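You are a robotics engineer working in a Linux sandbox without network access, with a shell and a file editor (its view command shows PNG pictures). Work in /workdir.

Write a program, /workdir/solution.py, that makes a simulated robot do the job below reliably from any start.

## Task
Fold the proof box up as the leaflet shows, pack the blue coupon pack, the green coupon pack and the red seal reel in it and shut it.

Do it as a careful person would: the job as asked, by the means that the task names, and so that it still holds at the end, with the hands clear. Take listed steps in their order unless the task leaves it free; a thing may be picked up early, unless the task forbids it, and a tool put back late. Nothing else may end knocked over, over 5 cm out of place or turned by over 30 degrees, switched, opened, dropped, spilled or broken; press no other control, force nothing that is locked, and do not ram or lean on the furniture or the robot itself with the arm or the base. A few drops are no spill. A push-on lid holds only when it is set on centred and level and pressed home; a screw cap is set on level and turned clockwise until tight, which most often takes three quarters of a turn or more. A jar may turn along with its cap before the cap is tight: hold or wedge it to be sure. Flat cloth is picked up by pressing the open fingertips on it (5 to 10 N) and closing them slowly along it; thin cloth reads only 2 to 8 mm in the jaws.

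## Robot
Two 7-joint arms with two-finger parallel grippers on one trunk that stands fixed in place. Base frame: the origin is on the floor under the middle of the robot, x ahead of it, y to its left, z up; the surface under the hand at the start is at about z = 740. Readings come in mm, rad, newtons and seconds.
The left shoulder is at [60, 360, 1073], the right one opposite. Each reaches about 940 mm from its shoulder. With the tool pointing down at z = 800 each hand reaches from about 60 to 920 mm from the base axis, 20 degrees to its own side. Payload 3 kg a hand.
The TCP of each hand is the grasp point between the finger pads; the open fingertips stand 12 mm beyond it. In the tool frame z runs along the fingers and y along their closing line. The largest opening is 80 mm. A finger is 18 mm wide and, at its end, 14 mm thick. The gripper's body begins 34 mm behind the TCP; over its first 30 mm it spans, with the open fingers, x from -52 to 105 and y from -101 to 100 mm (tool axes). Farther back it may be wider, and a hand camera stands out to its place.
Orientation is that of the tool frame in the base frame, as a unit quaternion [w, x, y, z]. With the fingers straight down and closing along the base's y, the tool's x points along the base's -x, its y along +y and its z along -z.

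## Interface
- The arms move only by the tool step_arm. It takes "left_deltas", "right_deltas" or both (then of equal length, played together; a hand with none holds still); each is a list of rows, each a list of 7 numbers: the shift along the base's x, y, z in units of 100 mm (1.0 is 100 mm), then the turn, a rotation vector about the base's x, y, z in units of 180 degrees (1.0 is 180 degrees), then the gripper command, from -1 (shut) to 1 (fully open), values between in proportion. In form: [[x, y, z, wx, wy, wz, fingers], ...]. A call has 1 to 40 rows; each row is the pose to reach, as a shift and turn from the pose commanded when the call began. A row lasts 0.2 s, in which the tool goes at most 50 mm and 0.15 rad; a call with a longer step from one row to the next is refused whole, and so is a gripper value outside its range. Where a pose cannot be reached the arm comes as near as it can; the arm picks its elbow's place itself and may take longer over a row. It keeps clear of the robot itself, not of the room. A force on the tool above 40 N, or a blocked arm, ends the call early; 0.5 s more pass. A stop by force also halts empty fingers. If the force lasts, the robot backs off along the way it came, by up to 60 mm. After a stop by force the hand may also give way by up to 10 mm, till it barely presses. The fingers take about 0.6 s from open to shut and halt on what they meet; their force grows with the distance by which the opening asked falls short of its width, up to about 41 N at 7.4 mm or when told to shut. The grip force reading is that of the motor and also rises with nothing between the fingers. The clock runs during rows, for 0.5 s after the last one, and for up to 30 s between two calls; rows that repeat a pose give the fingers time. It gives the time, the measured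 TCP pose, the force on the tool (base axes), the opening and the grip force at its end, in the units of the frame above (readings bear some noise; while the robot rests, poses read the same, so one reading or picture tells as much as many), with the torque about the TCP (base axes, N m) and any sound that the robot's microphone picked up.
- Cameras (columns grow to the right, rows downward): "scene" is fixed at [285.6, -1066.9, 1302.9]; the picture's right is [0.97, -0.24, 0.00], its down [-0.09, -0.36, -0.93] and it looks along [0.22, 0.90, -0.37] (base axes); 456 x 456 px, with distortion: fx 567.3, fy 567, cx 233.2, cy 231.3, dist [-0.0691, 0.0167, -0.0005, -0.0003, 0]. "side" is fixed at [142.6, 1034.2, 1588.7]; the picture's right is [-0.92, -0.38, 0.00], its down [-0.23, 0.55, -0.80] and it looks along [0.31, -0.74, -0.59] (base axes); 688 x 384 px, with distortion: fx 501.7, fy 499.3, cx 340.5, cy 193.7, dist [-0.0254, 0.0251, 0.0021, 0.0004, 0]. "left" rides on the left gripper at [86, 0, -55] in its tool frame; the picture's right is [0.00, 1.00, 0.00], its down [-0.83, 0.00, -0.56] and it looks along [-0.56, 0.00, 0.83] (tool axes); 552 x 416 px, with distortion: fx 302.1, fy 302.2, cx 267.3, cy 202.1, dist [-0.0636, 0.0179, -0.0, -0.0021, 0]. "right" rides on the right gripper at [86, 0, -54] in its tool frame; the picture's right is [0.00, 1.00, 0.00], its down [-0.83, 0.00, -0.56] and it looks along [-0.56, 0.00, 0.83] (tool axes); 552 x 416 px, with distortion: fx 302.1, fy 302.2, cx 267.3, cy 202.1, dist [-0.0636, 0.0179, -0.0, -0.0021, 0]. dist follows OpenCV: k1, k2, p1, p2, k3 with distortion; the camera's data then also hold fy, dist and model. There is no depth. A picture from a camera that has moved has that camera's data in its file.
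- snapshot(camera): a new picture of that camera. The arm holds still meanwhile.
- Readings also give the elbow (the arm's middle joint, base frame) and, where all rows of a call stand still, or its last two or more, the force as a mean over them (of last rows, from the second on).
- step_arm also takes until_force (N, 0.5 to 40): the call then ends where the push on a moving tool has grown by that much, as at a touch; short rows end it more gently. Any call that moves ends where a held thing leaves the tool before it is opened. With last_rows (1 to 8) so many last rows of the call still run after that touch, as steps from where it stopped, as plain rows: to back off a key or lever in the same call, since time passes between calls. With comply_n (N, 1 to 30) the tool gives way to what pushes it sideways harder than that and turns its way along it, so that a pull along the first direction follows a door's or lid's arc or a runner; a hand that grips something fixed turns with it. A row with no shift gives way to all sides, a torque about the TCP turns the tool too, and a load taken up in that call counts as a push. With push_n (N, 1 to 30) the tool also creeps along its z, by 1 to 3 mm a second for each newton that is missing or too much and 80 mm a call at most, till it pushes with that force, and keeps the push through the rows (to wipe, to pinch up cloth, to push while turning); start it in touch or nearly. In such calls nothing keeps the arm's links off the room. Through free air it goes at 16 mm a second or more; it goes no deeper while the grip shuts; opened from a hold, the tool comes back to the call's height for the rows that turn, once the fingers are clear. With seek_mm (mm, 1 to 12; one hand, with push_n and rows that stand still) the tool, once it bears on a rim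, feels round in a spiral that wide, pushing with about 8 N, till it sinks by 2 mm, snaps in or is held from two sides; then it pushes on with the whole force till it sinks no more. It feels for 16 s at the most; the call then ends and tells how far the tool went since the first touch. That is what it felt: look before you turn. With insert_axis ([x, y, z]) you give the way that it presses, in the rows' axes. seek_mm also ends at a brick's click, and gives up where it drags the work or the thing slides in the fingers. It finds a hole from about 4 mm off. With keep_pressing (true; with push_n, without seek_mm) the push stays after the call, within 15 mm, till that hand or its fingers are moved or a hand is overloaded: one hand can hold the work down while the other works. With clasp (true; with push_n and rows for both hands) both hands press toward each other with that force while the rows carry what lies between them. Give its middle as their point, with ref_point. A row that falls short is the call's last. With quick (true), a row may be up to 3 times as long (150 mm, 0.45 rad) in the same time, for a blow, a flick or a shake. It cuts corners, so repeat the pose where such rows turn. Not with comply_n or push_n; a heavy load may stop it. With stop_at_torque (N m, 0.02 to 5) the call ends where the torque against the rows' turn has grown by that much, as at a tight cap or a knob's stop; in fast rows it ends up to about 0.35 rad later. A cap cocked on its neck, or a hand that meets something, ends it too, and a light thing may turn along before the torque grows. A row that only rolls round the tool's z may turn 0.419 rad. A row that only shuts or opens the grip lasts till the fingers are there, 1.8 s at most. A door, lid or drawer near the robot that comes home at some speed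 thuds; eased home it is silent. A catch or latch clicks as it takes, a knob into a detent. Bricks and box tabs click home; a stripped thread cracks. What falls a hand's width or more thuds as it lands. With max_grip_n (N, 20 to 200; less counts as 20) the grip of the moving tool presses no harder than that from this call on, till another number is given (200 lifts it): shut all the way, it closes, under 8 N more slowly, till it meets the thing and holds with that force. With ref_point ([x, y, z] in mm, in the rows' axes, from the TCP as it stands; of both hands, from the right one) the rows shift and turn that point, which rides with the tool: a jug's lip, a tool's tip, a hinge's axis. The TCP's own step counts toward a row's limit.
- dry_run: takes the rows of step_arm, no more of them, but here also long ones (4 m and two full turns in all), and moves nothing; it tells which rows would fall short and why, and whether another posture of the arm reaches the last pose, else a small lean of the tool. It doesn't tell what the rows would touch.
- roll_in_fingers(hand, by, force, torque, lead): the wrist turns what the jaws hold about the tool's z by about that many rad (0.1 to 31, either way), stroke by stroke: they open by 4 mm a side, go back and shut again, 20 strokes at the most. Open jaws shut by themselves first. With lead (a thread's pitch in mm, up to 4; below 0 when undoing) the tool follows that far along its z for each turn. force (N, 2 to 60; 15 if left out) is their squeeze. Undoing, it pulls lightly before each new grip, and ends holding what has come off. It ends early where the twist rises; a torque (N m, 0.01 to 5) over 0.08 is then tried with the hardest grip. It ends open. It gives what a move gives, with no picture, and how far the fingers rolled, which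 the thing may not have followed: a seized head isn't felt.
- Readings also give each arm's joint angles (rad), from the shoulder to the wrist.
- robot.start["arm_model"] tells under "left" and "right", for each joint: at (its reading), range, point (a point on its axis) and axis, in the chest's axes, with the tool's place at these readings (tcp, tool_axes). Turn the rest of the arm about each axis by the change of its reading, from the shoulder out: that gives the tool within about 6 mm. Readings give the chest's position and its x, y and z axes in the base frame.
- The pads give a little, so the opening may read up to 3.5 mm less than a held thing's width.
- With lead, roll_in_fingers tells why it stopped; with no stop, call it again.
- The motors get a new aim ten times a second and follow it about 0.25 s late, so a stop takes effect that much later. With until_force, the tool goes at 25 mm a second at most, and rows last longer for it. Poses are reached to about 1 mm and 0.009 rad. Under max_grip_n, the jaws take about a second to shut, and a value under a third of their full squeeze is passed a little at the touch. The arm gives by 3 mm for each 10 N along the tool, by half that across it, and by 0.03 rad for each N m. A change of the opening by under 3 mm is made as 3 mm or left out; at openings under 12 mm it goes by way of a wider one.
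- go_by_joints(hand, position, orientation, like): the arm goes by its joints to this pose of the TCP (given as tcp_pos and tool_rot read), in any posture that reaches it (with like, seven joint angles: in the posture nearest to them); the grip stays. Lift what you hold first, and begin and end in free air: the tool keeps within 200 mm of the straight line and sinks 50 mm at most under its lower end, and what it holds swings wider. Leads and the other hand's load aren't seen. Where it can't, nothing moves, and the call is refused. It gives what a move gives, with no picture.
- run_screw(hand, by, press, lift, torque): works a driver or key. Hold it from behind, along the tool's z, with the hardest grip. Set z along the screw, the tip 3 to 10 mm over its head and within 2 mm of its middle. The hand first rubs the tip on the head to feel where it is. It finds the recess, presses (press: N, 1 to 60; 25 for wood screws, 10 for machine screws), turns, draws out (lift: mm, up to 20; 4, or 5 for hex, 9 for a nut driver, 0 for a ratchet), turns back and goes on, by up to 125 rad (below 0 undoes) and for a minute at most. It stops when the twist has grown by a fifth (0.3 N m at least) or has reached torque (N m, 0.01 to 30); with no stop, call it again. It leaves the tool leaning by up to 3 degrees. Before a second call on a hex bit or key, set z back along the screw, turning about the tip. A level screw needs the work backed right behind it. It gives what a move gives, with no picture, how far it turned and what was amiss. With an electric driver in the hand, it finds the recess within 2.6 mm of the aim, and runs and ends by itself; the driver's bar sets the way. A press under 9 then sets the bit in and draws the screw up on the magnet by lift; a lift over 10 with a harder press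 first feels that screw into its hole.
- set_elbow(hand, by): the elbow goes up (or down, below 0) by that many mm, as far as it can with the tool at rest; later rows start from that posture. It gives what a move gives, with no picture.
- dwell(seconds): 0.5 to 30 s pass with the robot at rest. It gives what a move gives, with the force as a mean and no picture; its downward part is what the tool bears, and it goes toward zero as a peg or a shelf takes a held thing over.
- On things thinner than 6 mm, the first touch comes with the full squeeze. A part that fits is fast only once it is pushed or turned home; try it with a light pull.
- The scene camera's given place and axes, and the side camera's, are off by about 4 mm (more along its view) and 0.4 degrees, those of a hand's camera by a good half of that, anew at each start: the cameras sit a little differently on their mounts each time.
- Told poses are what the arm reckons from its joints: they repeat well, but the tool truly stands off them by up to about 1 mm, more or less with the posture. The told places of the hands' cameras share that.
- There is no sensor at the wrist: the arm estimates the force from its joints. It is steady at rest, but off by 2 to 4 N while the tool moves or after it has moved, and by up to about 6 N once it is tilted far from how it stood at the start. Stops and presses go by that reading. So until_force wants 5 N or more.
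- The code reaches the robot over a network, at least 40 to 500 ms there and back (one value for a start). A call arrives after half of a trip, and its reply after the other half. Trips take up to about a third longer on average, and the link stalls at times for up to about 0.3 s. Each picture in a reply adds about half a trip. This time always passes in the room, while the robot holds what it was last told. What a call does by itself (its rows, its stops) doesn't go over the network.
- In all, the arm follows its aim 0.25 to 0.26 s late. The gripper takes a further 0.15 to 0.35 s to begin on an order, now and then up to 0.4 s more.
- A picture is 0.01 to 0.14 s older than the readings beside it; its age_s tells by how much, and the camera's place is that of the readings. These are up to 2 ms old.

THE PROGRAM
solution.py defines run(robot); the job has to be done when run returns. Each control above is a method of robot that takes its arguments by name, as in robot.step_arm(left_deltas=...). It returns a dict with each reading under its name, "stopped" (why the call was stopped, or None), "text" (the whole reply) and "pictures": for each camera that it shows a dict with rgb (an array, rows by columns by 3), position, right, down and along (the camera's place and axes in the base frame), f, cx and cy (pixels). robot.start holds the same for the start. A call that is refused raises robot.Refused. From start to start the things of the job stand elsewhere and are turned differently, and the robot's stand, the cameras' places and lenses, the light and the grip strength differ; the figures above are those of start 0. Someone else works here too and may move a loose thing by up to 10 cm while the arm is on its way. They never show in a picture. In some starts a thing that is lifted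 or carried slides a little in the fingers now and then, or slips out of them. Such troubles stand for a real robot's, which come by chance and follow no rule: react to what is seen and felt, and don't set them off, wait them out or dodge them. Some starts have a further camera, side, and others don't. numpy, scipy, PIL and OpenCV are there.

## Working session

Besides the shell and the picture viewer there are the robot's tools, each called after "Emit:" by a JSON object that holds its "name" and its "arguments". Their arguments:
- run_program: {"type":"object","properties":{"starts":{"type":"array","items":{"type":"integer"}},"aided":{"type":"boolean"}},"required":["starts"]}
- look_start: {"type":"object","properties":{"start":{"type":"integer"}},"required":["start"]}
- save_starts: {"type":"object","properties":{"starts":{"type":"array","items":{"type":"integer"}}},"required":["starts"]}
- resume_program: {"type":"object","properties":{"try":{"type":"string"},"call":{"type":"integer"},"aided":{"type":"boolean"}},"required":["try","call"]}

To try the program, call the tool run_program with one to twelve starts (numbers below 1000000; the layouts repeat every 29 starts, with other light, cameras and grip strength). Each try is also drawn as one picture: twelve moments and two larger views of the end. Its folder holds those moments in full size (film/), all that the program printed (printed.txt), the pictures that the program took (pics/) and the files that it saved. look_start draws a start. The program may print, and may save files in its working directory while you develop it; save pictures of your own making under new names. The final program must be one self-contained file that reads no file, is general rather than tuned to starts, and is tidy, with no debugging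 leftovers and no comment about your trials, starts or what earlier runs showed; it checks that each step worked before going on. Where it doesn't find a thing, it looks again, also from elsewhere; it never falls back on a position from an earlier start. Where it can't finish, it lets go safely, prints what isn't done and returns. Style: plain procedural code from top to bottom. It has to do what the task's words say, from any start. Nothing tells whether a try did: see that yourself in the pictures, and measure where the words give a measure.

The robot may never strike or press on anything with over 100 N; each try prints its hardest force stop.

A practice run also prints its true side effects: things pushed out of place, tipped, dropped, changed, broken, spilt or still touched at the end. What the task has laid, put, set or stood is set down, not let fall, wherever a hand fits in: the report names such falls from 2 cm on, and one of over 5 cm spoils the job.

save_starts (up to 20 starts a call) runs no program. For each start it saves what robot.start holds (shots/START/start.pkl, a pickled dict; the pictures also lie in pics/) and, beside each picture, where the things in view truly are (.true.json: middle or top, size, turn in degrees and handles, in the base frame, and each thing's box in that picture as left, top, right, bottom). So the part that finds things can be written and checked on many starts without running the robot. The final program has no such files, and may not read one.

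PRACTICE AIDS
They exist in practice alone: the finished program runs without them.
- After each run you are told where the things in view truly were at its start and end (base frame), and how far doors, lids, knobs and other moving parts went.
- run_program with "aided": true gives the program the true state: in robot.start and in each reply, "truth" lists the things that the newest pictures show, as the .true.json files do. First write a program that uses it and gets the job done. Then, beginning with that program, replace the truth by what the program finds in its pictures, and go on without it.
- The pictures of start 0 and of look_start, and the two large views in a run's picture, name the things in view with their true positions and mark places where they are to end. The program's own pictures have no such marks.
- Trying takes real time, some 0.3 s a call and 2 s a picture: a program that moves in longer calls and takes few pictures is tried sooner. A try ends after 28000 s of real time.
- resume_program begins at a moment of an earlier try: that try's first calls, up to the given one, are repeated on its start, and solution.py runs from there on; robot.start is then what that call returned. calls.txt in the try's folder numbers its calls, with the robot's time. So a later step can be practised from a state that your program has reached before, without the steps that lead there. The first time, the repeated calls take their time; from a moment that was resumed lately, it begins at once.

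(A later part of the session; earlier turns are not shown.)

View /workdir/dev/a.png

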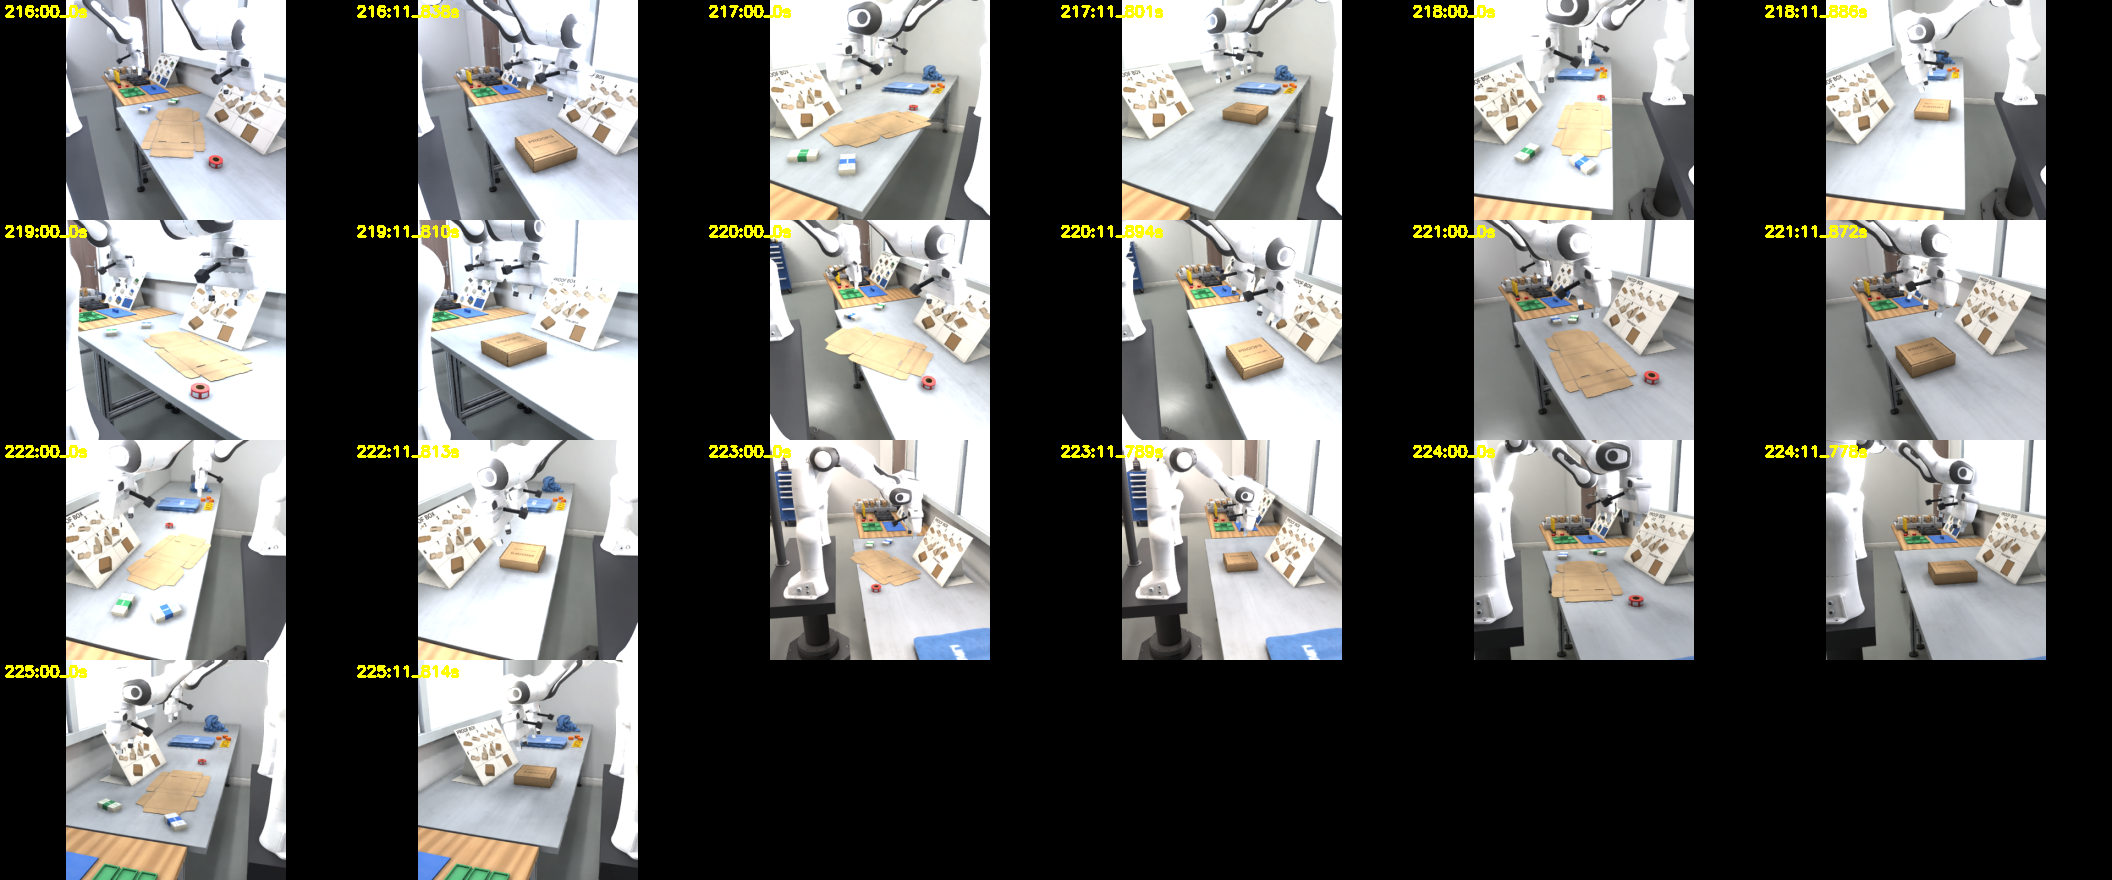

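Emit:
{"name": "run_program", "arguments": {"starts": [226,227,228,229,230,231,232,233,234,235]}}

```text
start 226: the program ran to its end; ended at 836 s after 469 calls; force stops 0; side effects: none; picture: runs/142_start226/film.png
truly, at the start (base frame, mm): proof box middle [379.0, -131.0, 741.0], turned -10.0 degrees; blue coupon pack middle [337.0, 336.0, 750.0], turned -132.0 degrees; proof box inside top [380.0, -129.0, 743.0], turned -10.0 degrees; green coupon pack middle [329.0, 477.0, 750.0], turned -114.0 degrees; red seal reel middle [490.0, -344.0, 751.0], turned -74.0 degrees; leaflet middle [682.0, 134.0, 873.0], turned -83.0 degrees; proof box right front ear middle [474.0, -261.0, 741.0], turned to -0.0 degrees (shut 90.0, open 0.0); proof box lid flap middle [433.0, 182.0, 741.0], turned to 0.0 degrees (shut 90.0, open 0.0); proof box right side middle [493.0, -150.0, 741.0], turned to 0.0 degrees (shut 90.0, open 0.0); proof box right lid wing middle [521.0, 68.0, 741.0], turned to 0.0 degrees (shut 90.0, open 0.0); proof box front wall middle [361.0, -240.0, 741.0], turned to -0.0 degrees (shut 90.0, open 0.0); proof box wall top middle [356.0, -267.0, 741.0], turned to -0.0 degrees (shut 90.0, open 0.0); proof box inner wall middle [352.0, -293.0, 741.0], turned to 0.0 degrees (shut 90.0, open 0.0); proof box lid middle [416.0, 83.0, 741.0], turned to 0.0 degrees (shut 90.0, open 0.0); proof box right back ear middle [512.0, -41.0, 741.0], turned to 0.0 degrees (shut 90.0, open 0.0); proof box left lid wing middle [313.0, 104.0, 741.0], turned to 0.0 degrees (shut 90.0, open 0.0)
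truly, at the end (base frame, mm): proof box middle [407.0, -113.0, 741.0], turned -1.0 degrees; blue coupon pack middle [422.0, -72.0, 753.0], turned 179.0 degrees; proof box inside top [407.0, -111.0, 743.0], turned -1.0 degrees; green coupon pack middle [433.0, -141.0, 753.0], turned -1.0 degrees; red seal reel middle [354.0, -132.0, 754.0], turned -73.0 degrees; proof box wall top middle [405.0, -197.0, 790.0], turned to 88.3 degrees (shut 90.0, open 0.0); proof box lid middle [407.0, -106.0, 789.0], turned to 92.6 degrees (shut 90.0, open 0.0); proof box lid flap middle [405.0, -188.0, 770.0], turned to 86.9 degrees (shut 90.0, open 0.0); proof box inner wall middle [405.0, -193.0, 766.0], turned to 90.9 degrees (shut 90.0, open 0.0); proof box front wall middle [405.0, -200.0, 766.0], turned to 89.4 degrees (shut 90.0, open 0.0); proof box right front ear middle [468.0, -198.0, 766.0], turned to 89.6 degrees (shut 90.0, open 0.0); proof box right lid wing middle [494.0, -111.0, 771.0], turned to 89.0 degrees (shut 90.0, open 0.0); proof box left front ear middle [343.0, -195.0, 766.0], turned to 89.6 degrees (shut 90.0, open 0.0); proof box right side middle [499.0, -115.0, 766.0], turned to 89.2 degrees (shut 90.0, open 0.0); proof box left lid wing middle [320.0, -108.0, 771.0], turned to 88.9 degrees (shut 90.0, open 0.0); proof box left side middle [315.0, -112.0, 766.0], turned to 89.2 degrees (shut 90.0, open 0.0)
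truly, parts that move: proof box right front ear turns from 90 (shut) to 0 (open) degrees: -0 at the start, -25.3 to 143.9 on the way, 89.6 at the end; proof box lid flap turns from 90 (shut) to 0 (open) degrees: 0 at the start, 0 to 118.2 on the way, 86.9 at the end; proof box right side turns from 90 (shut) to 0 (open) degrees: 0 at the start, 0 to 145.2 on the way, 89.2 at the end; proof box right lid wing turns from 90 (shut) to 0 (open) degrees: 0 at the start, 0 to 151.9 on the way, 89 at the end; proof box front wall turns from 90 (shut) to 0 (open) degrees: -0 at the start, -0 to 91.1 on the way, 89.4 at the end; proof box wall top turns from 90 (shut) to 0 (open) degrees: -0 at the start, -0 to 97.4 on the way, 88.3 at the end; proof box inner wall turns from 90 (shut) to 0 (open) degrees: 0 at the start, 0 to 109.6 on the way, 90.9 at the end; proof box lid turns from 90 (shut) to 0 (open) degrees: 0 at the start, -0.1 to 92.6 on the way, 92.6 at the end
The box is folded, packed and shut.

start 227: the program ran to its end; ended at 809 s after 466 calls; force stops 1, the hardest at 40 N; side effects: none; picture: runs/142_start227/film.png
truly, at the start (base frame, mm): proof box middle [457.0, -14.0, 741.0], turned 3.0 degrees; blue coupon pack middle [438.0, 463.0, 750.0], turned 38.0 degrees; proof box inside top [457.0, -12.0, 743.0], turned 3.0 degrees; green coupon pack middle [585.0, 456.0, 750.0], turned -105.0 degrees; red seal reel middle [471.0, -294.0, 751.0], turned 42.0 degrees; proof box lid flap middle [439.0, 303.0, 741.0], turned to 0.0 degrees (shut 90.0, open 0.0); proof box right lid wing middle [550.0, 211.0, 741.0], turned to 0.0 degrees (shut 90.0, open 0.0); proof box lid middle [445.0, 202.0, 741.0], turned to 0.0 degrees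 (shut 90.0, open 0.0); proof box right front ear middle [579.0, -119.0, 741.0], turned to -0.0 degrees (shut 90.0, open 0.0); proof box left lid wing middle [339.0, 199.0, 741.0], turned to 0.0 degrees (shut 90.0, open 0.0); proof box front wall middle [464.0, -125.0, 741.0], turned to -0.0 degrees (shut 90.0, open 0.0); proof box right side middle [573.0, -7.0, 741.0], turned to 0.0 degrees (shut 90.0, open 0.0); proof box wall top middle [465.0, -152.0, 741.0], turned to -0.0 degrees (shut 90.0, open 0.0); proof box right back ear middle [566.0, 103.0, 741.0], turned to 0.0 degrees (shut 90.0, open 0.0); proof box inner wall middle [467.0, -179.0, 741.0], turned to 0.0 degrees (shut 90.0, open 0.0); proof box back wall middle [451.0, 97.0, 741.0], turned to -0.0 degrees (shut 90.0, open 0.0)
truly, at the end (base frame, mm): proof box middle [511.0, -113.0, 741.0], turned 1.0 degrees; blue coupon pack middle [524.0, -71.0, 753.0], turned 1.0 degrees; proof box inside top [511.0, -111.0, 743.0], turned 1.0 degrees; green coupon pack middle [540.0, -140.0, 753.0], turned 0.0 degrees; red seal reel middle [458.0, -131.0, 754.0], turned 43.0 degrees; proof box wall top middle [512.0, -196.0, 790.0], turned to 88.6 degrees (shut 90.0, open 0.0); proof box lid middle [511.0, -106.0, 789.0], turned to 92.7 degrees (shut 90.0, open 0.0); proof box lid flap middle [512.0, -188.0, 770.0], turned to 86.9 degrees (shut 90.0, open 0.0); proof box inner wall middle [512.0, -192.0, 766.0], turned to 90.5 degrees (shut 90.0, open 0.0); proof box front wall middle [512.0, -200.0, 766.0], turned to 89.4 degrees (shut 90.0, open 0.0); proof box right front ear middle [575.0, -195.0, 766.0], turned to 89.6 degrees (shut 90.0, open 0.0); proof box right lid wing middle [598.0, -107.0, 771.0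], turned to 88.7 degrees (shut 90.0, open 0.0); proof box left front ear middle [450.0, -197.0, 766.0], turned to 89.6 degrees (shut 90.0, open 0.0); proof box right side middle [603.0, -111.0, 766.0], turned to 89.2 degrees (shut 90.0, open 0.0); proof box left lid wing middle [423.0, -110.0, 771.0], turned to 88.6 degrees (shut 90.0, open 0.0); proof box left side middle [419.0, -114.0, 766.0], turned to 89.2 degrees (shut 90.0, open 0.0)
truly, parts that move: proof box lid flap turns from 90 (shut) to 0 (open) degrees: 0 at the start, 0 to 119.5 on the way, 86.9 at the end; proof box right lid wing turns from 90 (shut) to 0 (open) degrees: 0 at the start, 0 to 151.8 on the way, 88.7 at the end; proof box lid turns from 90 (shut) to 0 (open) degrees: 0 at the start, -0.2 to 92.8 on the way, 92.7 at the end; proof box right front ear turns from 90 (shut) to 0 (open) degrees: -0 at the start, -24 to 144.1 on the way, 89.6 at the end; proof box left lid wing turns from 90 (shut) to 0 (open) degrees: 0 at the start, 0 to 151.7 on the way, 88.6 at the end; proof box front wall turns from 90 (shut) to 0 (open) degrees: -0 at the start, -0 to 91.5 on the way, 89.4 at the end; proof box right side turns from 90 (shut) to 0 (open) degrees: 0 at the start, 0 to 144.7 on the way, 89.2 at the end; proof box wall top turns from 90 (shut) to 0 (open) degrees: -0 at the start, -0 to 97.1 on the way, 88.6 at the end
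The box is folded, packed and shut.

start 228: the program ran to its end; ended at 725 s after 461 calls; force stops 0; side effects: none; picture: runs/142_start228/film.png
truly, at the start (base frame, mm): proof box middle [434.0, -100.0, 741.0], turned -10.0 degrees; blue coupon pack middle [366.0, 428.0, 750.0], turned -10.0 degrees; proof box inside top [435.0, -98.0, 743.0], turned -10.0 degrees; green coupon pack middle [599.0, 350.0, 750.0], turned -179.0 degrees; red seal reel middle [557.0, -405.0, 751.0], turned 161.0 degrees; proof box right front ear middle [528.0, -231.0, 741.0], turned to -0.0 degrees (shut 90.0, open 0.0); proof box right side middle [548.0, -121.0, 741.0], turned to 0.0 degrees (shut 90.0, open 0.0); proof box front wall middle [415.0, -209.0, 741.0], turned to -0.0 degrees (shut 90.0, open 0.0); proof box wall top middle [410.0, -236.0, 741.0], turned to -0.0 degrees (shut 90.0, open 0.0); proof box inner wall middle [405.0, -263.0, 741.0], turned to 0.0 degrees (shut 90.0, open 0.0); proof box right back ear middle [567.0, -12.0, 741.0], turned to 0.0 degrees (shut 90.0, open 0.0); leaflet middle [775.0, 12.0, 873.0], turned -83.0 degrees; proof box lid flap middle [490.0, 212.0, 741.0], turned to 0.0 degrees (shut 90.0, open 0.0); proof box back wall middle [454.0, 9.0, 741.0], turned to -0.0 degrees (shut 90.0, open 0.0); proof box lid middle [472.0, 113.0, 741.0], turned to 0.0 degrees (shut 90.0, open 0.0); proof box right lid wing middle [577.0, 97.0, 741.0], turned to 0.0 degrees (shut 90.0, open 0.0)
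truly, at the end (base frame, mm): proof box middle [467.0, -111.0, 741.0], turned -2.0 degrees; blue coupon pack middle [482.0, -68.0, 753.0], turned -2.0 degrees; proof box inside top [467.0, -109.0, 743.0], turned -2.0 degrees; green coupon pack middle [492.0, -139.0, 753.0], turned 178.0 degrees; red seal reel middle [413.0, -126.0, 754.0], turned 157.0 degrees; proof box wall top middle [464.0, -194.0, 790.0], turned to 88.7 degrees (shut 90.0, open 0.0); proof box lid middle [467.0, -103.0, 790.0], turned to 92.6 degrees (shut 90.0, open 0.0); proof box lid flap middle [464.0, -186.0, 770.0], turned to 86.9 degrees (shut 90.0, open 0.0); proof box inner wall middle [464.0, -190.0, 766.0], turned to 90.4 degrees (shut 90.0, open 0.0); proof box front wall middle [463.0, -197.0, 766.0], turned to 89.4 degrees (shut 90.0, open 0.0); proof box right front ear middle [526.0, -196.0, 766.0], turned to 89.6 degrees (shut 90.0, open 0.0); proof box right lid wing middle [554.0, -110.0, 771.0], turned to 89.1 degrees (shut 90.0, open 0.0); proof box left front ear middle [401.0, -192.0, 766.0], turned to 89.6 degrees (shut 90.0, open 0.0); proof box right side middle [558.0, -114.0, 766.0], turned to 89.2 degrees (shut 90.0, open 0.0); proof box left lid wing middle [379.0, -103.0, 771.0], turned to 88.2 degrees (shut 90.0, open 0.0); proof box left side middle [375.0, -107.0, 766.0], turned to 89.2 degrees (shut 90.0, open 0.0)
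truly, parts that move: proof box right front ear turns from 90 (shut) to 0 (open) degrees: -0 at the start, -27.9 to 143.3 on the way, 89.6 at the end; proof box right side turns from 90 (shut) to 0 (open) degrees: 0 at the start, 0 to 146.6 on the way, 89.2 at the end; proof box front wall turns from 90 (shut) to 0 (open) degrees: -0 at the start, -0 to 91.6 on the way, 89.4 at the end; proof box wall top turns from 90 (shut) to 0 (open) degrees: -0 at the start, -0 to 97.1 on the way, 88.7 at the end; proof box inner wall turns from 90 (shut) to 0 (open) degrees: 0 at the start, 0 to 108.9 on the way, 90.4 at the end; proof box right back ear turns from 90 (shut) to 0 (open) degrees: 0 at the start, -27.9 to 161.2 on the way, 89.4 at the end; proof box lid flap turns from 90 (shut) to 0 (open) degrees: 0 at the start, 0 to 115.1 on the way, 86.9 at the end; proof box back wall turns from 90 (shut) to 0 (open) degrees: -0 at the start, -0.4 to 90.5 on the way, 87.3 at the end
pack blue coupon pack: the blue coupon pack has moved
The box is folded, packed and shut.

start 229: the program ran to its end; ended at 811 s after 470 calls; force stops 0; side effects: none; picture: runs/142_start229/film.png
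truly, at the start (base frame, mm): proof box middle [654.0, -23.0, 741.0], turned 2.0 degrees; blue coupon pack middle [647.0, 391.0, 750.0], turned -117.0 degrees; proof box inside top [654.0, -21.0, 743.0], turned 2.0 degrees; green coupon pack middle [755.0, 369.0, 750.0], turned 123.0 degrees; red seal reel middle [597.0, -346.0, 751.0], turned 148.0 degrees; proof box lid flap middle [645.0, 294.0, 741.0], turned to 0.0 degrees (shut 90.0, open 0.0); proof box lid middle [648.0, 193.0, 741.0], turned to 0.0 degrees (shut 90.0, open 0.0); proof box left lid wing middle [542.0, 193.0, 741.0], turned to 0.0 degrees (shut 90.0, open 0.0); proof box left front ear middle [541.0, -139.0, 741.0], turned to -0.0 degrees (shut 90.0, open 0.0); proof box right lid wing middle [754.0, 199.0, 741.0], turned to 0.0 degrees (shut 90.0, open 0.0); proof box left side middle [538.0, -26.0, 741.0], turned to 0.0 degrees (shut 90.0, open 0.0); proof box front wall middle [657.0, -134.0, 741.0], turned to -0.0 degrees (shut 90.0, open 0.0); proof box wall top middle [658.0, -161.0, 741.0], turned to -0.0 degrees (shut 90.0, open 0.0); proof box inner wall middle [658.0, -188.0, 741.0], turned to 0.0 degrees (shut 90.0, open 0.0); proof box back wall middle [651.0, 88.0, 741.0], turned to -0.0 degrees (shut 90.0, open 0.0); proof box left back ear middle [535.0, 84.0, 741.0], turned to 0.0 degrees (shut 90.0, open 0.0)
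truly, at the end (base frame, mm): proof box middle [578.0, -118.0, 741.0], turned 0.0 degrees; blue coupon pack middle [593.0, -75.0, 753.0], turned -179.0 degrees; proof box inside top [578.0, -117.0, 743.0], turned 0.0 degrees; green coupon pack middle [608.0, -147.0, 753.0], turned 180.0 degrees; red seal reel middle [525.0, -137.0, 754.0], turned 149.0 degrees; proof box wall top middle [577.0, -202.0, 790.0], turned to 88.2 degrees (shut 90.0, open 0.0); proof box lid middle [578.0, -111.0, 789.0], turned to 92.6 degrees (shut 90.0, open 0.0); proof box lid flap middle [577.0, -194.0, 770.0], turned to 86.9 degrees (shut 90.0, open 0.0); proof box inner wall middle [577.0, -198.0, 766.0], turned to 90.9 degrees (shut 90.0, open 0.0); proof box front wall middle [577.0, -205.0, 766.0], turned to 89.4 degrees (shut 90.0, open 0.0); proof box right front ear middle [640.0, -202.0, 766.0], turned to 89.6 degrees (shut 90.0, open 0.0); proof box right lid wing middle [665.0, -115.0, 771.0], turned to 88.6 degrees (shut 90.0, open 0.0); proof box left front ear middle [515.0, -201.0, 766.0], turned to 89.6 degrees (shut 90.0, open 0.0); proof box right side middle [669.0, -119.0, 766.0], turned to 89.2 degrees (shut 90.0, open 0.0); proof box left lid wing middle [490.0, -114.0, 771.0], turned to 88.7 degrees (shut 90.0, open 0.0); proof box left side middle [486.0, -118.0, 766.0], turned to 89.2 degrees (shut 90.0, open 0.0)
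truly, parts that move: proof box lid flap turns from 90 (shut) to 0 (open) degrees: 0 at the start, 0 to 120.9 on the way, 86.9 at the end; proof box lid turns from 90 (shut) to 0 (open) degrees: 0 at the start, -0.1 to 92.6 on the way, 92.6 at the end; proof box left lid wing turns from 90 (shut) to 0 (open) degrees: 0 at the start, 0 to 151.8 on the way, 88.7 at the end; proof box left front ear turns from 90 (shut) to 0 (open) degrees: -0 at the start, -26.7 to 143.5 on the way, 89.6 at the end; proof box right lid wing turns from 90 (shut) to 0 (open) degrees: 0 at the start, 0 to 151.5 on the way, 88.6 at the end; proof box left side turns from 90 (shut) to 0 (open) degrees: 0 at the start, 0 to 145.7 on the way, 89.2 at the end; proof box front wall turns from 90 (shut) to 0 (open) degrees: -0 at the start, -0 to 91.6 on the way, 89.4 at the end; proof box wall top turns from 90 (shut) to 0 (open) degrees: -0 at the start, -0 to 97.4 on the way, 88.2 at the end
The box is folded, packed and shut.

start 230: the program ran to its end; ended at 1050 s after 532 calls; force stops 0; side effects: none; picture: runs/142_start230/film.png
truly, at the start (base frame, mm): proof box middle [614.0, -26.0, 741.0], turned 50.0 degrees; blue coupon pack middle [736.0, 325.0, 750.0], turned -136.0 degrees; proof box inside top [612.0, -25.0, 743.0], turned 50.0 degrees; green coupon pack middle [519.0, 465.0, 750.0], turned 172.0 degrees; red seal reel middle [598.0, -354.0, 751.0], turned 96.0 degrees; proof box right lid wing middle [513.0, 195.0, 741.0], turned to 0.0 degrees (shut 90.0, open 0.0); proof box left side middle [539.0, -115.0, 741.0], turned to 0.0 degrees (shut 90.0, open 0.0); proof box lid middle [448.0, 112.0, 741.0], turned to -0.0 degrees (shut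 90.0, open 0.0); proof box lid flap middle [371.0, 177.0, 741.0], turned to 0.0 degrees (shut 90.0, open 0.0); proof box right back ear middle [603.0, 133.0, 741.0], turned to 0.0 degrees (shut 90.0, open 0.0); proof box left front ear middle [626.0, -187.0, 741.0], turned to -0.0 degrees (shut 90.0, open 0.0); proof box left back ear middle [455.0, -44.0, 741.0], turned to 0.0 degrees (shut 90.0, open 0.0); proof box back wall middle [529.0, 45.0, 741.0], turned to -0.0 degrees (shut 90.0, open 0.0); proof box left lid wing middle [378.0, 34.0, 741.0], turned to 0.0 degrees (shut 90.0, open 0.0); proof box front wall middle [699.0, -98.0, 741.0], turned to -0.0 degrees (shut 90.0, open 0.0); proof box right side middle [688.0, 62.0, 741.0], turned to 0.0 degrees (shut 90.0, open 0.0)
truly, at the end (base frame, mm): proof box middle [563.0, -112.0, 741.0], turned 1.0 degrees; blue coupon pack middle [578.0, -68.0, 753.0], turned -179.0 degrees; proof box inside top [563.0, -110.0, 743.0], turned 1.0 degrees; green coupon pack middle [591.0, -138.0, 753.0], turned -179.0 degrees; red seal reel middle [510.0, -132.0, 754.0], turned 98.0 degrees; proof box wall top middle [565.0, -196.0, 790.0], turned to 88.5 degrees (shut 90.0, open 0.0); proof box lid middle [563.0, -105.0, 789.0], turned to 92.6 degrees (shut 90.0, open 0.0); proof box lid flap middle [565.0, -187.0, 770.0], turned to 86.9 degrees (shut 90.0, open 0.0); proof box inner wall middle [565.0, -192.0, 766.0], turned to 90.6 degrees (shut 90.0, open 0.0); proof box front wall middle [565.0, -199.0, 766.0], turned to 89.4 degrees (shut 90.0, open 0.0); proof box right front ear middle [628.0, -194.0, 766.0], turned to 89.6 degrees (shut 90.0, open 0.0); proof box left front ear middle [502.0, -197.0, 766.0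], turned to 89.6 degrees (shut 90.0, open 0.0); proof box right lid wing middle [650.0, -106.0, 771.0], turned to 89.4 degrees (shut 90.0, open 0.0); proof box right side middle [655.0, -110.0, 766.0], turned to 89.2 degrees (shut 90.0, open 0.0); proof box left lid wing middle [476.0, -110.0, 771.0], turned to 88.5 degrees (shut 90.0, open 0.0); proof box left side middle [471.0, -114.0, 766.0], turned to 89.2 degrees (shut 90.0, open 0.0)
truly, parts that move: proof box right lid wing turns from 90 (shut) to 0 (open) degrees: 0 at the start, 0 to 152.3 on the way, 89.4 at the end; proof box left side turns from 90 (shut) to 0 (open) degrees: 0 at the start, 0 to 142.2 on the way, 89.2 at the end; proof box lid turns from 90 (shut) to 0 (open) degrees: -0 at the start, -0.1 to 92.6 on the way, 92.6 at the end; proof box lid flap turns from 90 (shut) to 0 (open) degrees: 0 at the start, 0 to 115.3 on the way, 86.9 at the end; proof box right back ear turns from 90 (shut) to 0 (open) degrees: 0 at the start, -27.5 to 161.5 on the way, 89.4 at the end; proof box left front ear turns from 90 (shut) to 0 (open) degrees: -0 at the start, -17.1 to 144.4 on the way, 89.6 at the end; proof box left back ear turns from 90 (shut) to 0 (open) degrees: 0 at the start, -17 to 164 on the way, 89.4 at the end; proof box back wall turns from 90 (shut) to 0 (open) degrees: -0 at the start, -0.3 to 90.7 on the way, 87.3 at the end
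pack red seal reel: the red seal reel has moved
The box is folded, packed and shut.

start 231: the program ran to its end; ended at 734 s after 455 calls; force stops 0; side effects: none; picture: runs/142_start231/film.png
truly, at the start (base frame, mm): proof box middle [550.0, -106.0, 741.0], turned 20.0 degrees; blue coupon pack middle [449.0, 277.0, 750.0], turned -150.0 degrees; proof box inside top [549.0, -105.0, 743.0], turned 20.0 degrees; green coupon pack middle [453.0, 384.0, 750.0], turned 171.0 degrees; red seal reel middle [481.0, -380.0, 751.0], turned -137.0 degrees; proof box right lid wing middle [575.0, 136.0, 741.0], turned to 0.0 degrees (shut 90.0, open 0.0); proof box lid flap middle [442.0, 192.0, 741.0], turned to 0.0 degrees (shut 90.0, open 0.0); proof box front wall middle [587.0, -210.0, 741.0], turned to -0.0 degrees (shut 90.0, open 0.0); proof box wall top middle [596.0, -236.0, 741.0], turned to -0.0 degrees (shut 90.0, open 0.0); proof box inner wall middle [605.0, -262.0, 741.0], turned to 0.0 degrees (shut 90.0, open 0.0); proof box lid middle [476.0, 97.0, 741.0], turned to 0.0 degrees (shut 90.0, open 0.0); leaflet middle [826.0, -185.0, 873.0], turned -77.0 degrees; proof box right front ear middle [696.0, -173.0, 741.0], turned to -0.0 degrees (shut 90.0, open 0.0); proof box left front ear middle [479.0, -251.0, 741.0], turned to -0.0 degrees (shut 90.0, open 0.0); proof box right back ear middle [621.0, 37.0, 741.0], turned to 0.0 degrees (shut 90.0, open 0.0); proof box right side middle [658.0, -67.0, 741.0], turned to 0.0 degrees (shut 90.0, open 0.0)
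truly, at the end (base frame, mm): proof box middle [502.0, -116.0, 741.0], turned 1.0 degrees; blue coupon pack middle [516.0, -74.0, 753.0], turned -180.0 degrees; proof box inside top [502.0, -115.0, 743.0], turned 1.0 degrees; green coupon pack middle [529.0, -144.0, 753.0], turned -179.0 degrees; red seal reel middle [448.0, -134.0, 754.0], turned -136.0 degrees; proof box wall top middle [503.0, -200.0, 790.0], turned to 88.9 degrees (shut 90.0, open 0.0); proof box lid middle [502.0, -109.0, 790.0], turned to 92.6 degrees (shut 90.0, open 0.0); proof box lid flap middle [503.0, -191.0, 770.0], turned to 87.0 degrees (shut 90.0, open 0.0); proof box inner wall middle [503.0, -196.0, 766.0], turned to 90.2 degrees (shut 90.0, open 0.0); proof box front wall middle [503.0, -203.0, 766.0], turned to 89.4 degrees (shut 90.0, open 0.0); proof box right front ear middle [565.0, -199.0, 766.0], turned to 89.6 degrees (shut 90.0, open 0.0); proof box right lid wing middle [589.0, -111.0, 771.0], turned to 88.8 degrees (shut 90.0, open 0.0); proof box left front ear middle [440.0, -200.0, 766.0], turned to 89.6 degrees (shut 90.0, open 0.0); proof box right side middle [594.0, -115.0, 766.0], turned to 89.2 degrees (shut 90.0, open 0.0); proof box left lid wing middle [414.0, -113.0, 771.0], turned to 87.8 degrees (shut 90.0, open 0.0); proof box left side middle [410.0, -117.0, 766.0], turned to 89.2 degrees (shut 90.0, open 0.0)
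truly, parts that move: proof box right lid wing turns from 90 (shut) to 0 (open) degrees: 0 at the start, 0 to 152.2 on the way, 88.8 at the end; proof box lid flap turns from 90 (shut) to 0 (open) degrees: 0 at the start, 0 to 116.8 on the way, 87 at the end; proof box front wall turns from 90 (shut) to 0 (open) degrees: -0 at the start, -0 to 91.2 on the way, 89.4 at the end; proof box wall top turns from 90 (shut) to 0 (open) degrees: -0 at the start, -0 to 97.4 on the way, 88.9 at the end; proof box inner wall turns from 90 (shut) to 0 (open) degrees: 0 at the start, 0 to 110.2 on the way, 90.2 at the end; proof box lid turns from 90 (shut) to 0 (open) degrees: 0 at the start, -0.2 to 92.6 on the way, 92.6 at the end; proof box right front ear turns from 90 (shut) to 0 (open) degrees: -0 at the start, -27.9 to 147.3 on the way, 89.6 at the end; proof box left front ear turns from 90 (shut) to 0 (open) degrees: -0 at the start, -22.9 to 144.6 on the way, 89.6 at the end
The box is folded, packed and shut.

start 232: the program ran to its end; ended at 878 s after 463 calls; force stops 0; side effects: none; picture: runs/142_start232/film.png
truly, at the start (base frame, mm): proof box middle [574.0, 46.0, 741.0], turned -25.0 degrees; blue coupon pack middle [466.0, 379.0, 750.0], turned 57.0 degrees; proof box inside top [574.0, 48.0, 743.0], turned -25.0 degrees; green coupon pack middle [727.0, 391.0, 750.0], turned 135.0 degrees; red seal reel middle [532.0, -254.0, 751.0], turned -31.0 degrees; proof box right front ear middle [630.0, -104.0, 741.0], turned to -0.0 degrees (shut 90.0, open 0.0); proof box right side middle [678.0, -3.0, 741.0], turned to 0.0 degrees (shut 90.0, open 0.0); leaflet middle [907.0, -42.0, 873.0], turned -88.0 degrees; proof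 box front wall middle [527.0, -54.0, 741.0], turned to -0.0 degrees (shut 90.0, open 0.0); proof box wall top middle [515.0, -79.0, 741.0], turned to -0.0 degrees (shut 90.0, open 0.0); proof box left lid wing middle [572.0, 290.0, 741.0], turned to 0.0 degrees (shut 90.0, open 0.0); proof box inner wall middle [503.0, -103.0, 741.0], turned to 0.0 degrees (shut 90.0, open 0.0); proof box left back ear middle [516.0, 195.0, 741.0], turned to 0.0 degrees (shut 90.0, open 0.0); proof box right back ear middle [725.0, 97.0, 741.0], turned to 0.0 degrees (shut 90.0, open 0.0); proof box lid middle [666.0, 242.0, 741.0], turned to 0.0 degrees (shut 90.0, open 0.0); proof box left side middle [469.0, 96.0, 741.0], turned to 0.0 degrees (shut 90.0, open 0.0)
truly, at the end (base frame, mm): proof box middle [567.0, -115.0, 741.0], turned -3.0 degrees; blue coupon pack middle [584.0, -73.0, 753.0], turned -3.0 degrees; proof box inside top [568.0, -114.0, 743.0], turned -3.0 degrees; green coupon pack middle [592.0, -143.0, 753.0], turned 177.0 degrees; red seal reel middle [513.0, -130.0, 754.0], turned -32.0 degrees; proof box wall top middle [563.0, -199.0, 790.0], turned to 88.4 degrees (shut 90.0, open 0.0); proof box lid middle [568.0, -108.0, 789.0], turned to 92.7 degrees (shut 90.0, open 0.0); proof box lid flap middle [564.0, -191.0, 770.0], turned to 86.9 degrees (shut 90.0, open 0.0); proof box inner wall middle [563.0, -195.0, 766.0], turned to 90.8 degrees (shut 90.0, open 0.0); proof box front wall middle [563.0, -202.0, 766.0], turned to 89.4 degrees (shut 90.0, open 0.0); proof box right front ear middle [626.0, -202.0, 766.0], turned to 89.6 degrees (shut 90.0, open 0.0); proof box right lid wing middle [655.0, -116.0, 771.0], turned to 89.4 degrees (shut 90.0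, open 0.0); proof box left front ear middle [501.0, -196.0, 766.0], turned to 89.6 degrees (shut 90.0, open 0.0); proof box right side middle [659.0, -120.0, 766.0], turned to 89.2 degrees (shut 90.0, open 0.0); proof box left lid wing middle [480.0, -107.0, 771.0], turned to 87.7 degrees (shut 90.0, open 0.0); proof box left side middle [476.0, -111.0, 766.0], turned to 89.2 degrees (shut 90.0, open 0.0)
truly, parts that move: proof box right front ear turns from 90 (shut) to 0 (open) degrees: -0 at the start, -27.9 to 144 on the way, 89.6 at the end; proof box right side turns from 90 (shut) to 0 (open) degrees: 0 at the start, 0 to 146.4 on the way, 89.2 at the end; proof box front wall turns from 90 (shut) to 0 (open) degrees: -0 at the start, -0 to 91.3 on the way, 89.4 at the end; proof box wall top turns from 90 (shut) to 0 (open) degrees: -0 at the start, -0 to 97.5 on the way, 88.4 at the end; proof box left lid wing turns from 90 (shut) to 0 (open) degrees: 0 at the start, 0 to 148.2 on the way, 87.7 at the end; proof box inner wall turns from 90 (shut) to 0 (open) degrees: 0 at the start, 0 to 110.1 on the way, 90.8 at the end; proof box left back ear turns from 90 (shut) to 0 (open) degrees: 0 at the start, -16.9 to 162.3 on the way, 89.4 at the end; proof box right back ear turns from 90 (shut) to 0 (open) degrees: 0 at the start, -27.9 to 163.2 on the way, 89.4 at the end
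The box is folded, packed and shut.

start 233: the program ran to its end; ended at 924 s after 585 calls; force stops 0; side effects: none; picture: runs/142_start233/film.png
truly, at the start (base frame, mm): proof box middle [389.0, 32.0, 741.0], turned 3.0 degrees; blue coupon pack middle [322.0, 469.0, 750.0], turned -134.0 degrees; proof box inside top [389.0, 34.0, 743.0], turned 3.0 degrees; green coupon pack middle [633.0, 329.0, 750.0], turned 9.0 degrees; red seal reel middle [572.0, -326.0, 751.0], turned 156.0 degrees; proof box right front ear middle [511.0, -74.0, 741.0], turned to -0.0 degrees (shut 90.0, open 0.0); proof box inner wall middle [398.0, -133.0, 741.0], turned to 0.0 degrees (shut 90.0, open 0.0); proof box wall top middle [397.0, -106.0, 741.0], turned to -0.0 degrees (shut 90.0, open 0.0); proof box front wall middle [395.0, -78.0, 741.0], turned to -0.0 degrees (shut 90.0, open 0.0); proof box right side middle [505.0, 39.0, 741.0], turned to 0.0 degrees (shut 90.0, open 0.0); leaflet middle [756.0, 55.0, 873.0], turned -99.0 degrees; proof box right lid wing middle [482.0, 257.0, 741.0], turned to 0.0 degrees (shut 90.0, open 0.0); proof box lid flap middle [372.0, 349.0, 741.0], turned to 0.0 degrees (shut 90.0, open 0.0); proof box left front ear middle [280.0, -86.0, 741.0], turned to -0.0 degrees (shut 90.0, open 0.0); proof box lid middle [377.0, 248.0, 741.0], turned to 0.0 degrees (shut 90.0, open 0.0); proof box right back ear middle [498.0, 149.0, 741.0], turned to 0.0 degrees (shut 90.0, open 0.0)
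truly, at the end (base frame, mm): proof box middle [440.0, -114.0, 741.0], turned 1.0 degrees; blue coupon pack middle [455.0, -73.0, 753.0], turned -178.0 degrees; proof box inside top [440.0, -113.0, 743.0], turned 1.0 degrees; green coupon pack middle [470.0, -143.0, 753.0], turned 2.0 degrees; red seal reel middle [388.0, -136.0, 754.0], turned 160.0 degrees; proof box lid middle [440.0, -107.0, 789.0], turned to 92.8 degrees (shut 90.0, open 0.0); proof box left lid wing middle [353.0, -112.0, 771.0], turned to 88.9 degrees (shut 90.0, open 0.0); proof box left back ear middle [374.0, -32.0, 766.0], turned to 89.4 degrees (shut 90.0, open 0.0); proof box left side middle [349.0, -116.0, 766.0], turned to 89.7 degrees (shut 90.0, open 0.0); proof box back wall middle [439.0, -27.0, 766.0], turned to 87.3 degrees (shut 90.0, open 0.0); proof box wall top middle [442.0, -198.0, 789.0], turned to 94.1 degrees (shut 90.0, open 0.0); proof box left front ear middle [379.0, -199.0, 766.0], turned to 89.6 degrees (shut 90.0, open 0.0); proof box lid flap middle [441.0, -189.0, 769.0], turned to 86.8 degrees (shut 90.0, open 0.0); proof box right back ear middle [503.0, -30.0, 766.0], turned to 89.4 degrees (shut 90.0, open 0.0); proof box inner wall middle [442.0, -194.0, 765.0], turned to 85.0 degrees (shut 90.0, open 0.0); proof box front wall middle [442.0, -201.0, 766.0], turned to 89.4 degrees (shut 90.0, open 0.0)
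truly, parts that move: proof box right front ear turns from 90 (shut) to 0 (open) degrees: -0 at the start, -22.6 to 146.6 on the way, 89.6 at the end; proof box inner wall turns from 90 (shut) to 0 (open) degrees: 0 at the start, 0 to 108.6 on the way, 85 at the end; proof box wall top turns from 90 (shut) to 0 (open) degrees: -0 at the start, -0 to 97.7 on the way, 94.1 at the end; proof box front wall turns from 90 (shut) to 0 (open) degrees: -0 at the start, -0 to 91.1 on the way, 89.4 at the end; proof box right side turns from 90 (shut) to 0 (open) degrees: 0 at the start, 0 to 144.2 on the way, 89.7 at the end; proof box right lid wing turns from 90 (shut) to 0 (open) degrees: 0 at the start, 0 to 152.2 on the way, 89.1 at the end; proof box lid flap turns from 90 (shut) to 0 (open) degrees: 0 at the start, 0 to 119.6 on the way, 86.8 at the end; proof box left front ear turns from 90 (shut) to 0 (open) degrees: -0 at the start, -24.1 to 145.6 on the way, 89.6 at the end
park red seal reel: the red seal reel has moved
park red seal reel: stopped in row 4 (right hand): the held thing left the tool; the commanded pose is now the measured one
pack blue coupon pack: stopped in row 3 (left hand): the held thing left the tool; the commanded pose is now the measured one
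pack red seal reel: stopped in row 3 (right hand): the held thing left the tool; the commanded pose is now the measured one
The box is folded, packed and shut.

start 234: the program ran to its end; ended at 776 s after 449 calls; force stops 0; side effects: none; picture: runs/142_start234/film.png
truly, at the start (base frame, mm): proof box middle [470.0, -186.0, 741.0], turned -17.0 degrees; blue coupon pack middle [452.0, 268.0, 750.0], turned -103.0 degrees; proof box inside top [470.0, -185.0, 743.0], turned -17.0 degrees; green coupon pack middle [488.0, 413.0, 750.0], turned 143.0 degrees; red seal reel middle [588.0, -457.0, 751.0], turned 93.0 degrees; proof box lid flap middle [561.0, 117.0, 741.0], turned to 0.0 degrees (shut 90.0, open 0.0); proof box right side middle [581.0, -220.0, 741.0], turned to 0.0 degrees (shut 90.0, open 0.0); proof box right front ear middle [548.0, -327.0, 741.0], turned to -0.0 degrees (shut 90.0, open 0.0); proof box lid middle [532.0, 21.0, 741.0], turned to 0.0 degrees (shut 90.0, open 0.0); proof box front wall middle [438.0, -292.0, 741.0], turned to -0.0 degrees (shut 90.0, open 0.0); proof box right lid wing middle [634.0, -7.0, 741.0], turned to 0.0 degrees (shut 90.0, open 0.0); proof box left lid wing middle [432.0, 54.0, 741.0], turned to 0.0 degrees (shut 90.0, open 0.0); proof box wall top middle [430.0, -319.0, 741.0], turned to -0.0 degrees (shut 90.0, open 0.0); proof box right back ear middle [612.0, -114.0, 741.0], turned to 0.0 degrees (shut 90.0, open 0.0); proof box inner wall middle [422.0, -344.0, 741.0], turned to 0.0 degrees (shut 90.0, open 0.0); proof box back wall middle [502.0, -80.0, 741.0], turned to -0.0 degrees (shut 90.0, open 0.0)
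truly, at the end (base frame, mm): proof box middle [504.0, -107.0, 741.0], turned -1.0 degrees; blue coupon pack middle [521.0, -64.0, 753.0], turned -1.0 degrees; proof box inside top [504.0, -105.0, 743.0], turned -1.0 degrees; green coupon pack middle [532.0, -134.0, 753.0], turned 179.0 degrees; red seal reel middle [451.0, -124.0, 754.0], turned 92.0 degrees; proof box wall top middle [502.0, -190.0, 790.0], turned to 89.2 degrees (shut 90.0, open 0.0); proof box lid middle [504.0, -99.0, 791.0], turned to 91.8 degrees (shut 90.0, open 0.0); proof box lid flap middle [502.0, -182.0, 773.0], turned to 87.6 degrees (shut 90.0, open 0.0); proof box inner wall middle [502.0, -186.0, 766.0], turned to 90.0 degrees (shut 90.0, open 0.0); proof box front wall middle [502.0, -193.0, 766.0], turned to 89.4 degrees (shut 90.0, open 0.0); proof box right front ear middle [564.0, -192.0, 766.0], turned to 89.6 degrees (shut 90.0, open 0.0); proof box right lid wing middle [591.0, -105.0, 772.0], turned to 88.7 degrees (shut 90.0, open 0.0); proof box left front ear middle [439.0, -188.0, 766.0], turned to 89.6 degrees (shut 90.0, open 0.0); proof box right side middle [596.0, -109.0, 766.0], turned to 89.2 degrees (shut 90.0, open 0.0); proof box left lid wing middle [417.0, -101.0, 772.0], turned to 88.6 degrees (shut 90.0, open 0.0); proof box back wall middle [506.0, -19.0, 766.0], turned to 87.3 degrees (shut 90.0, open 0.0)
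truly, parts that move: proof box lid flap turns from 90 (shut) to 0 (open) degrees: 0 at the start, 0 to 119.3 on the way, 87.6 at the end; proof box right side turns from 90 (shut) to 0 (open) degrees: 0 at the start, 0 to 145.4 on the way, 89.2 at the end; proof box right front ear turns from 90 (shut) to 0 (open) degrees: -0 at the start, -25.7 to 143.2 on the way, 89.6 at the end; proof box lid turns from 90 (shut) to 0 (open) degrees: 0 at the start, -0.1 to 91.8 on the way, 91.8 at the end; proof box front wall turns from 90 (shut) to 0 (open) degrees: -0 at the start, -0 to 91.4 on the way, 89.4 at the end; proof box right lid wing turns from 90 (shut) to 0 (open) degrees: 0 at the start, 0 to 151.8 on the way, 88.7 at the end; proof box left lid wing turns from 90 (shut) to 0 (open) degrees: 0 at the start, 0 to 151.5 on the way, 88.6 at the end; proof box wall top turns from 90 (shut) to 0 (open) degrees: -0 at the start, -0 to 97 on the way, 89.2 at the end
The box is folded, packed and shut.

start 235: the program ran to its end; ended at 1235 s after 723 calls; force stops 0; side effects: none; picture: runs/142_start235/film.png
truly, at the start (base frame, mm): proof box middle [687.0, -70.0, 741.0], turned 11.0 degrees; blue coupon pack middle [582.0, 476.0, 750.0], turned 107.0 degrees; proof box inside top [686.0, -69.0, 743.0], turned 11.0 degrees; green coupon pack middle [789.0, 371.0, 750.0], turned 68.0 degrees; red seal reel middle [589.0, -322.0, 751.0], turned 131.0 degrees; proof box lid flap middle [627.0, 241.0, 741.0], turned to 0.0 degrees (shut 90.0, open 0.0); proof box left lid wing middle [542.0, 125.0, 741.0], turned to 0.0 degrees (shut 90.0, open 0.0); proof box left front ear middle [595.0, -202.0, 741.0], turned to -0.0 degrees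 (shut 90.0, open 0.0); proof box front wall middle [708.0, -179.0, 741.0], turned to -0.0 degrees (shut 90.0, open 0.0); proof box lid middle [646.0, 142.0, 741.0], turned to 0.0 degrees (shut 90.0, open 0.0); proof box wall top middle [713.0, -206.0, 741.0], turned to -0.0 degrees (shut 90.0, open 0.0); proof box inner wall middle [718.0, -232.0, 741.0], turned to 0.0 degrees (shut 90.0, open 0.0); proof box left side middle [573.0, -92.0, 741.0], turned to 0.0 degrees (shut 90.0, open 0.0); proof box left back ear middle [553.0, 16.0, 741.0], turned to 0.0 degrees (shut 90.0, open 0.0); proof box right front ear middle [821.0, -159.0, 741.0], turned to -0.0 degrees (shut 90.0, open 0.0); proof box right lid wing middle [749.0, 165.0, 741.0], turned to 0.0 degrees (shut 90.0, open 0.0)
truly, at the end (base frame, mm): proof box middle [580.0, -117.0, 741.0], turned 2.0 degrees; blue coupon pack middle [596.0, -73.0, 753.0], turned -177.0 degrees; proof box inside top [580.0, -115.0, 743.0], turned 2.0 degrees; green coupon pack middle [609.0, -143.0, 753.0], turned -177.0 degrees; red seal reel middle [529.0, -137.0, 754.0], turned 121.0 degrees; proof box lid middle [580.0, -110.0, 789.0], turned to 92.8 degrees (shut 90.0, open 0.0); proof box left lid wing middle [492.0, -116.0, 771.0], turned to 87.7 degrees (shut 90.0, open 0.0); proof box left back ear middle [512.0, -36.0, 766.0], turned to 89.4 degrees (shut 90.0, open 0.0); proof box left side middle [489.0, -120.0, 766.0], turned to 89.5 degrees (shut 90.0, open 0.0); proof box back wall middle [577.0, -29.0, 766.0], turned to 87.3 degrees (shut 90.0, open 0.0); proof box wall top middle [583.0, -200.0, 789.0], turned to 92.8 degrees (shut 90.0, open 0.0); proof box left front ear middle [521.0, -203.0, 766.0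], turned to 89.6 degrees (shut 90.0, open 0.0); proof box lid flap middle [583.0, -192.0, 769.0], turned to 86.8 degrees (shut 90.0, open 0.0); proof box right back ear middle [642.0, -31.0, 766.0], turned to 89.4 degrees (shut 90.0, open 0.0); proof box inner wall middle [583.0, -196.0, 766.0], turned to 86.3 degrees (shut 90.0, open 0.0); proof box front wall middle [584.0, -204.0, 766.0], turned to 89.4 degrees (shut 90.0, open 0.0)
truly, parts that move: proof box lid flap turns from 90 (shut) to 0 (open) degrees: 0 at the start, 0 to 118.8 on the way, 86.8 at the end; proof box left lid wing turns from 90 (shut) to 0 (open) degrees: 0 at the start, -0.1 to 149.1 on the way, 87.7 at the end; proof box left front ear turns from 90 (shut) to 0 (open) degrees: -0 at the start, -26 to 145.5 on the way, 89.6 at the end; proof box front wall turns from 90 (shut) to 0 (open) degrees: -0 at the start, -0 to 91.1 on the way, 89.4 at the end; proof box lid turns from 90 (shut) to 0 (open) degrees: 0 at the start, -0.1 to 92.8 on the way, 92.8 at the end; proof box wall top turns from 90 (shut) to 0 (open) degrees: -0 at the start, -0 to 97.4 on the way, 92.8 at the end; proof box inner wall turns from 90 (shut) to 0 (open) degrees: 0 at the start, 0 to 108.5 on the way, 86.3 at the end; proof box left side turns from 90 (shut) to 0 (open) degrees: 0 at the start, 0 to 145.5 on the way, 89.5 at the end
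park red seal reel: stopped in row 4 (right hand): the held thing left the tool; the commanded pose is now the measured one
park red seal reel: stopped in row 3 (right hand): the held thing left the tool; the commanded pose is now the measured one
The box is folded, packed and shut.
```

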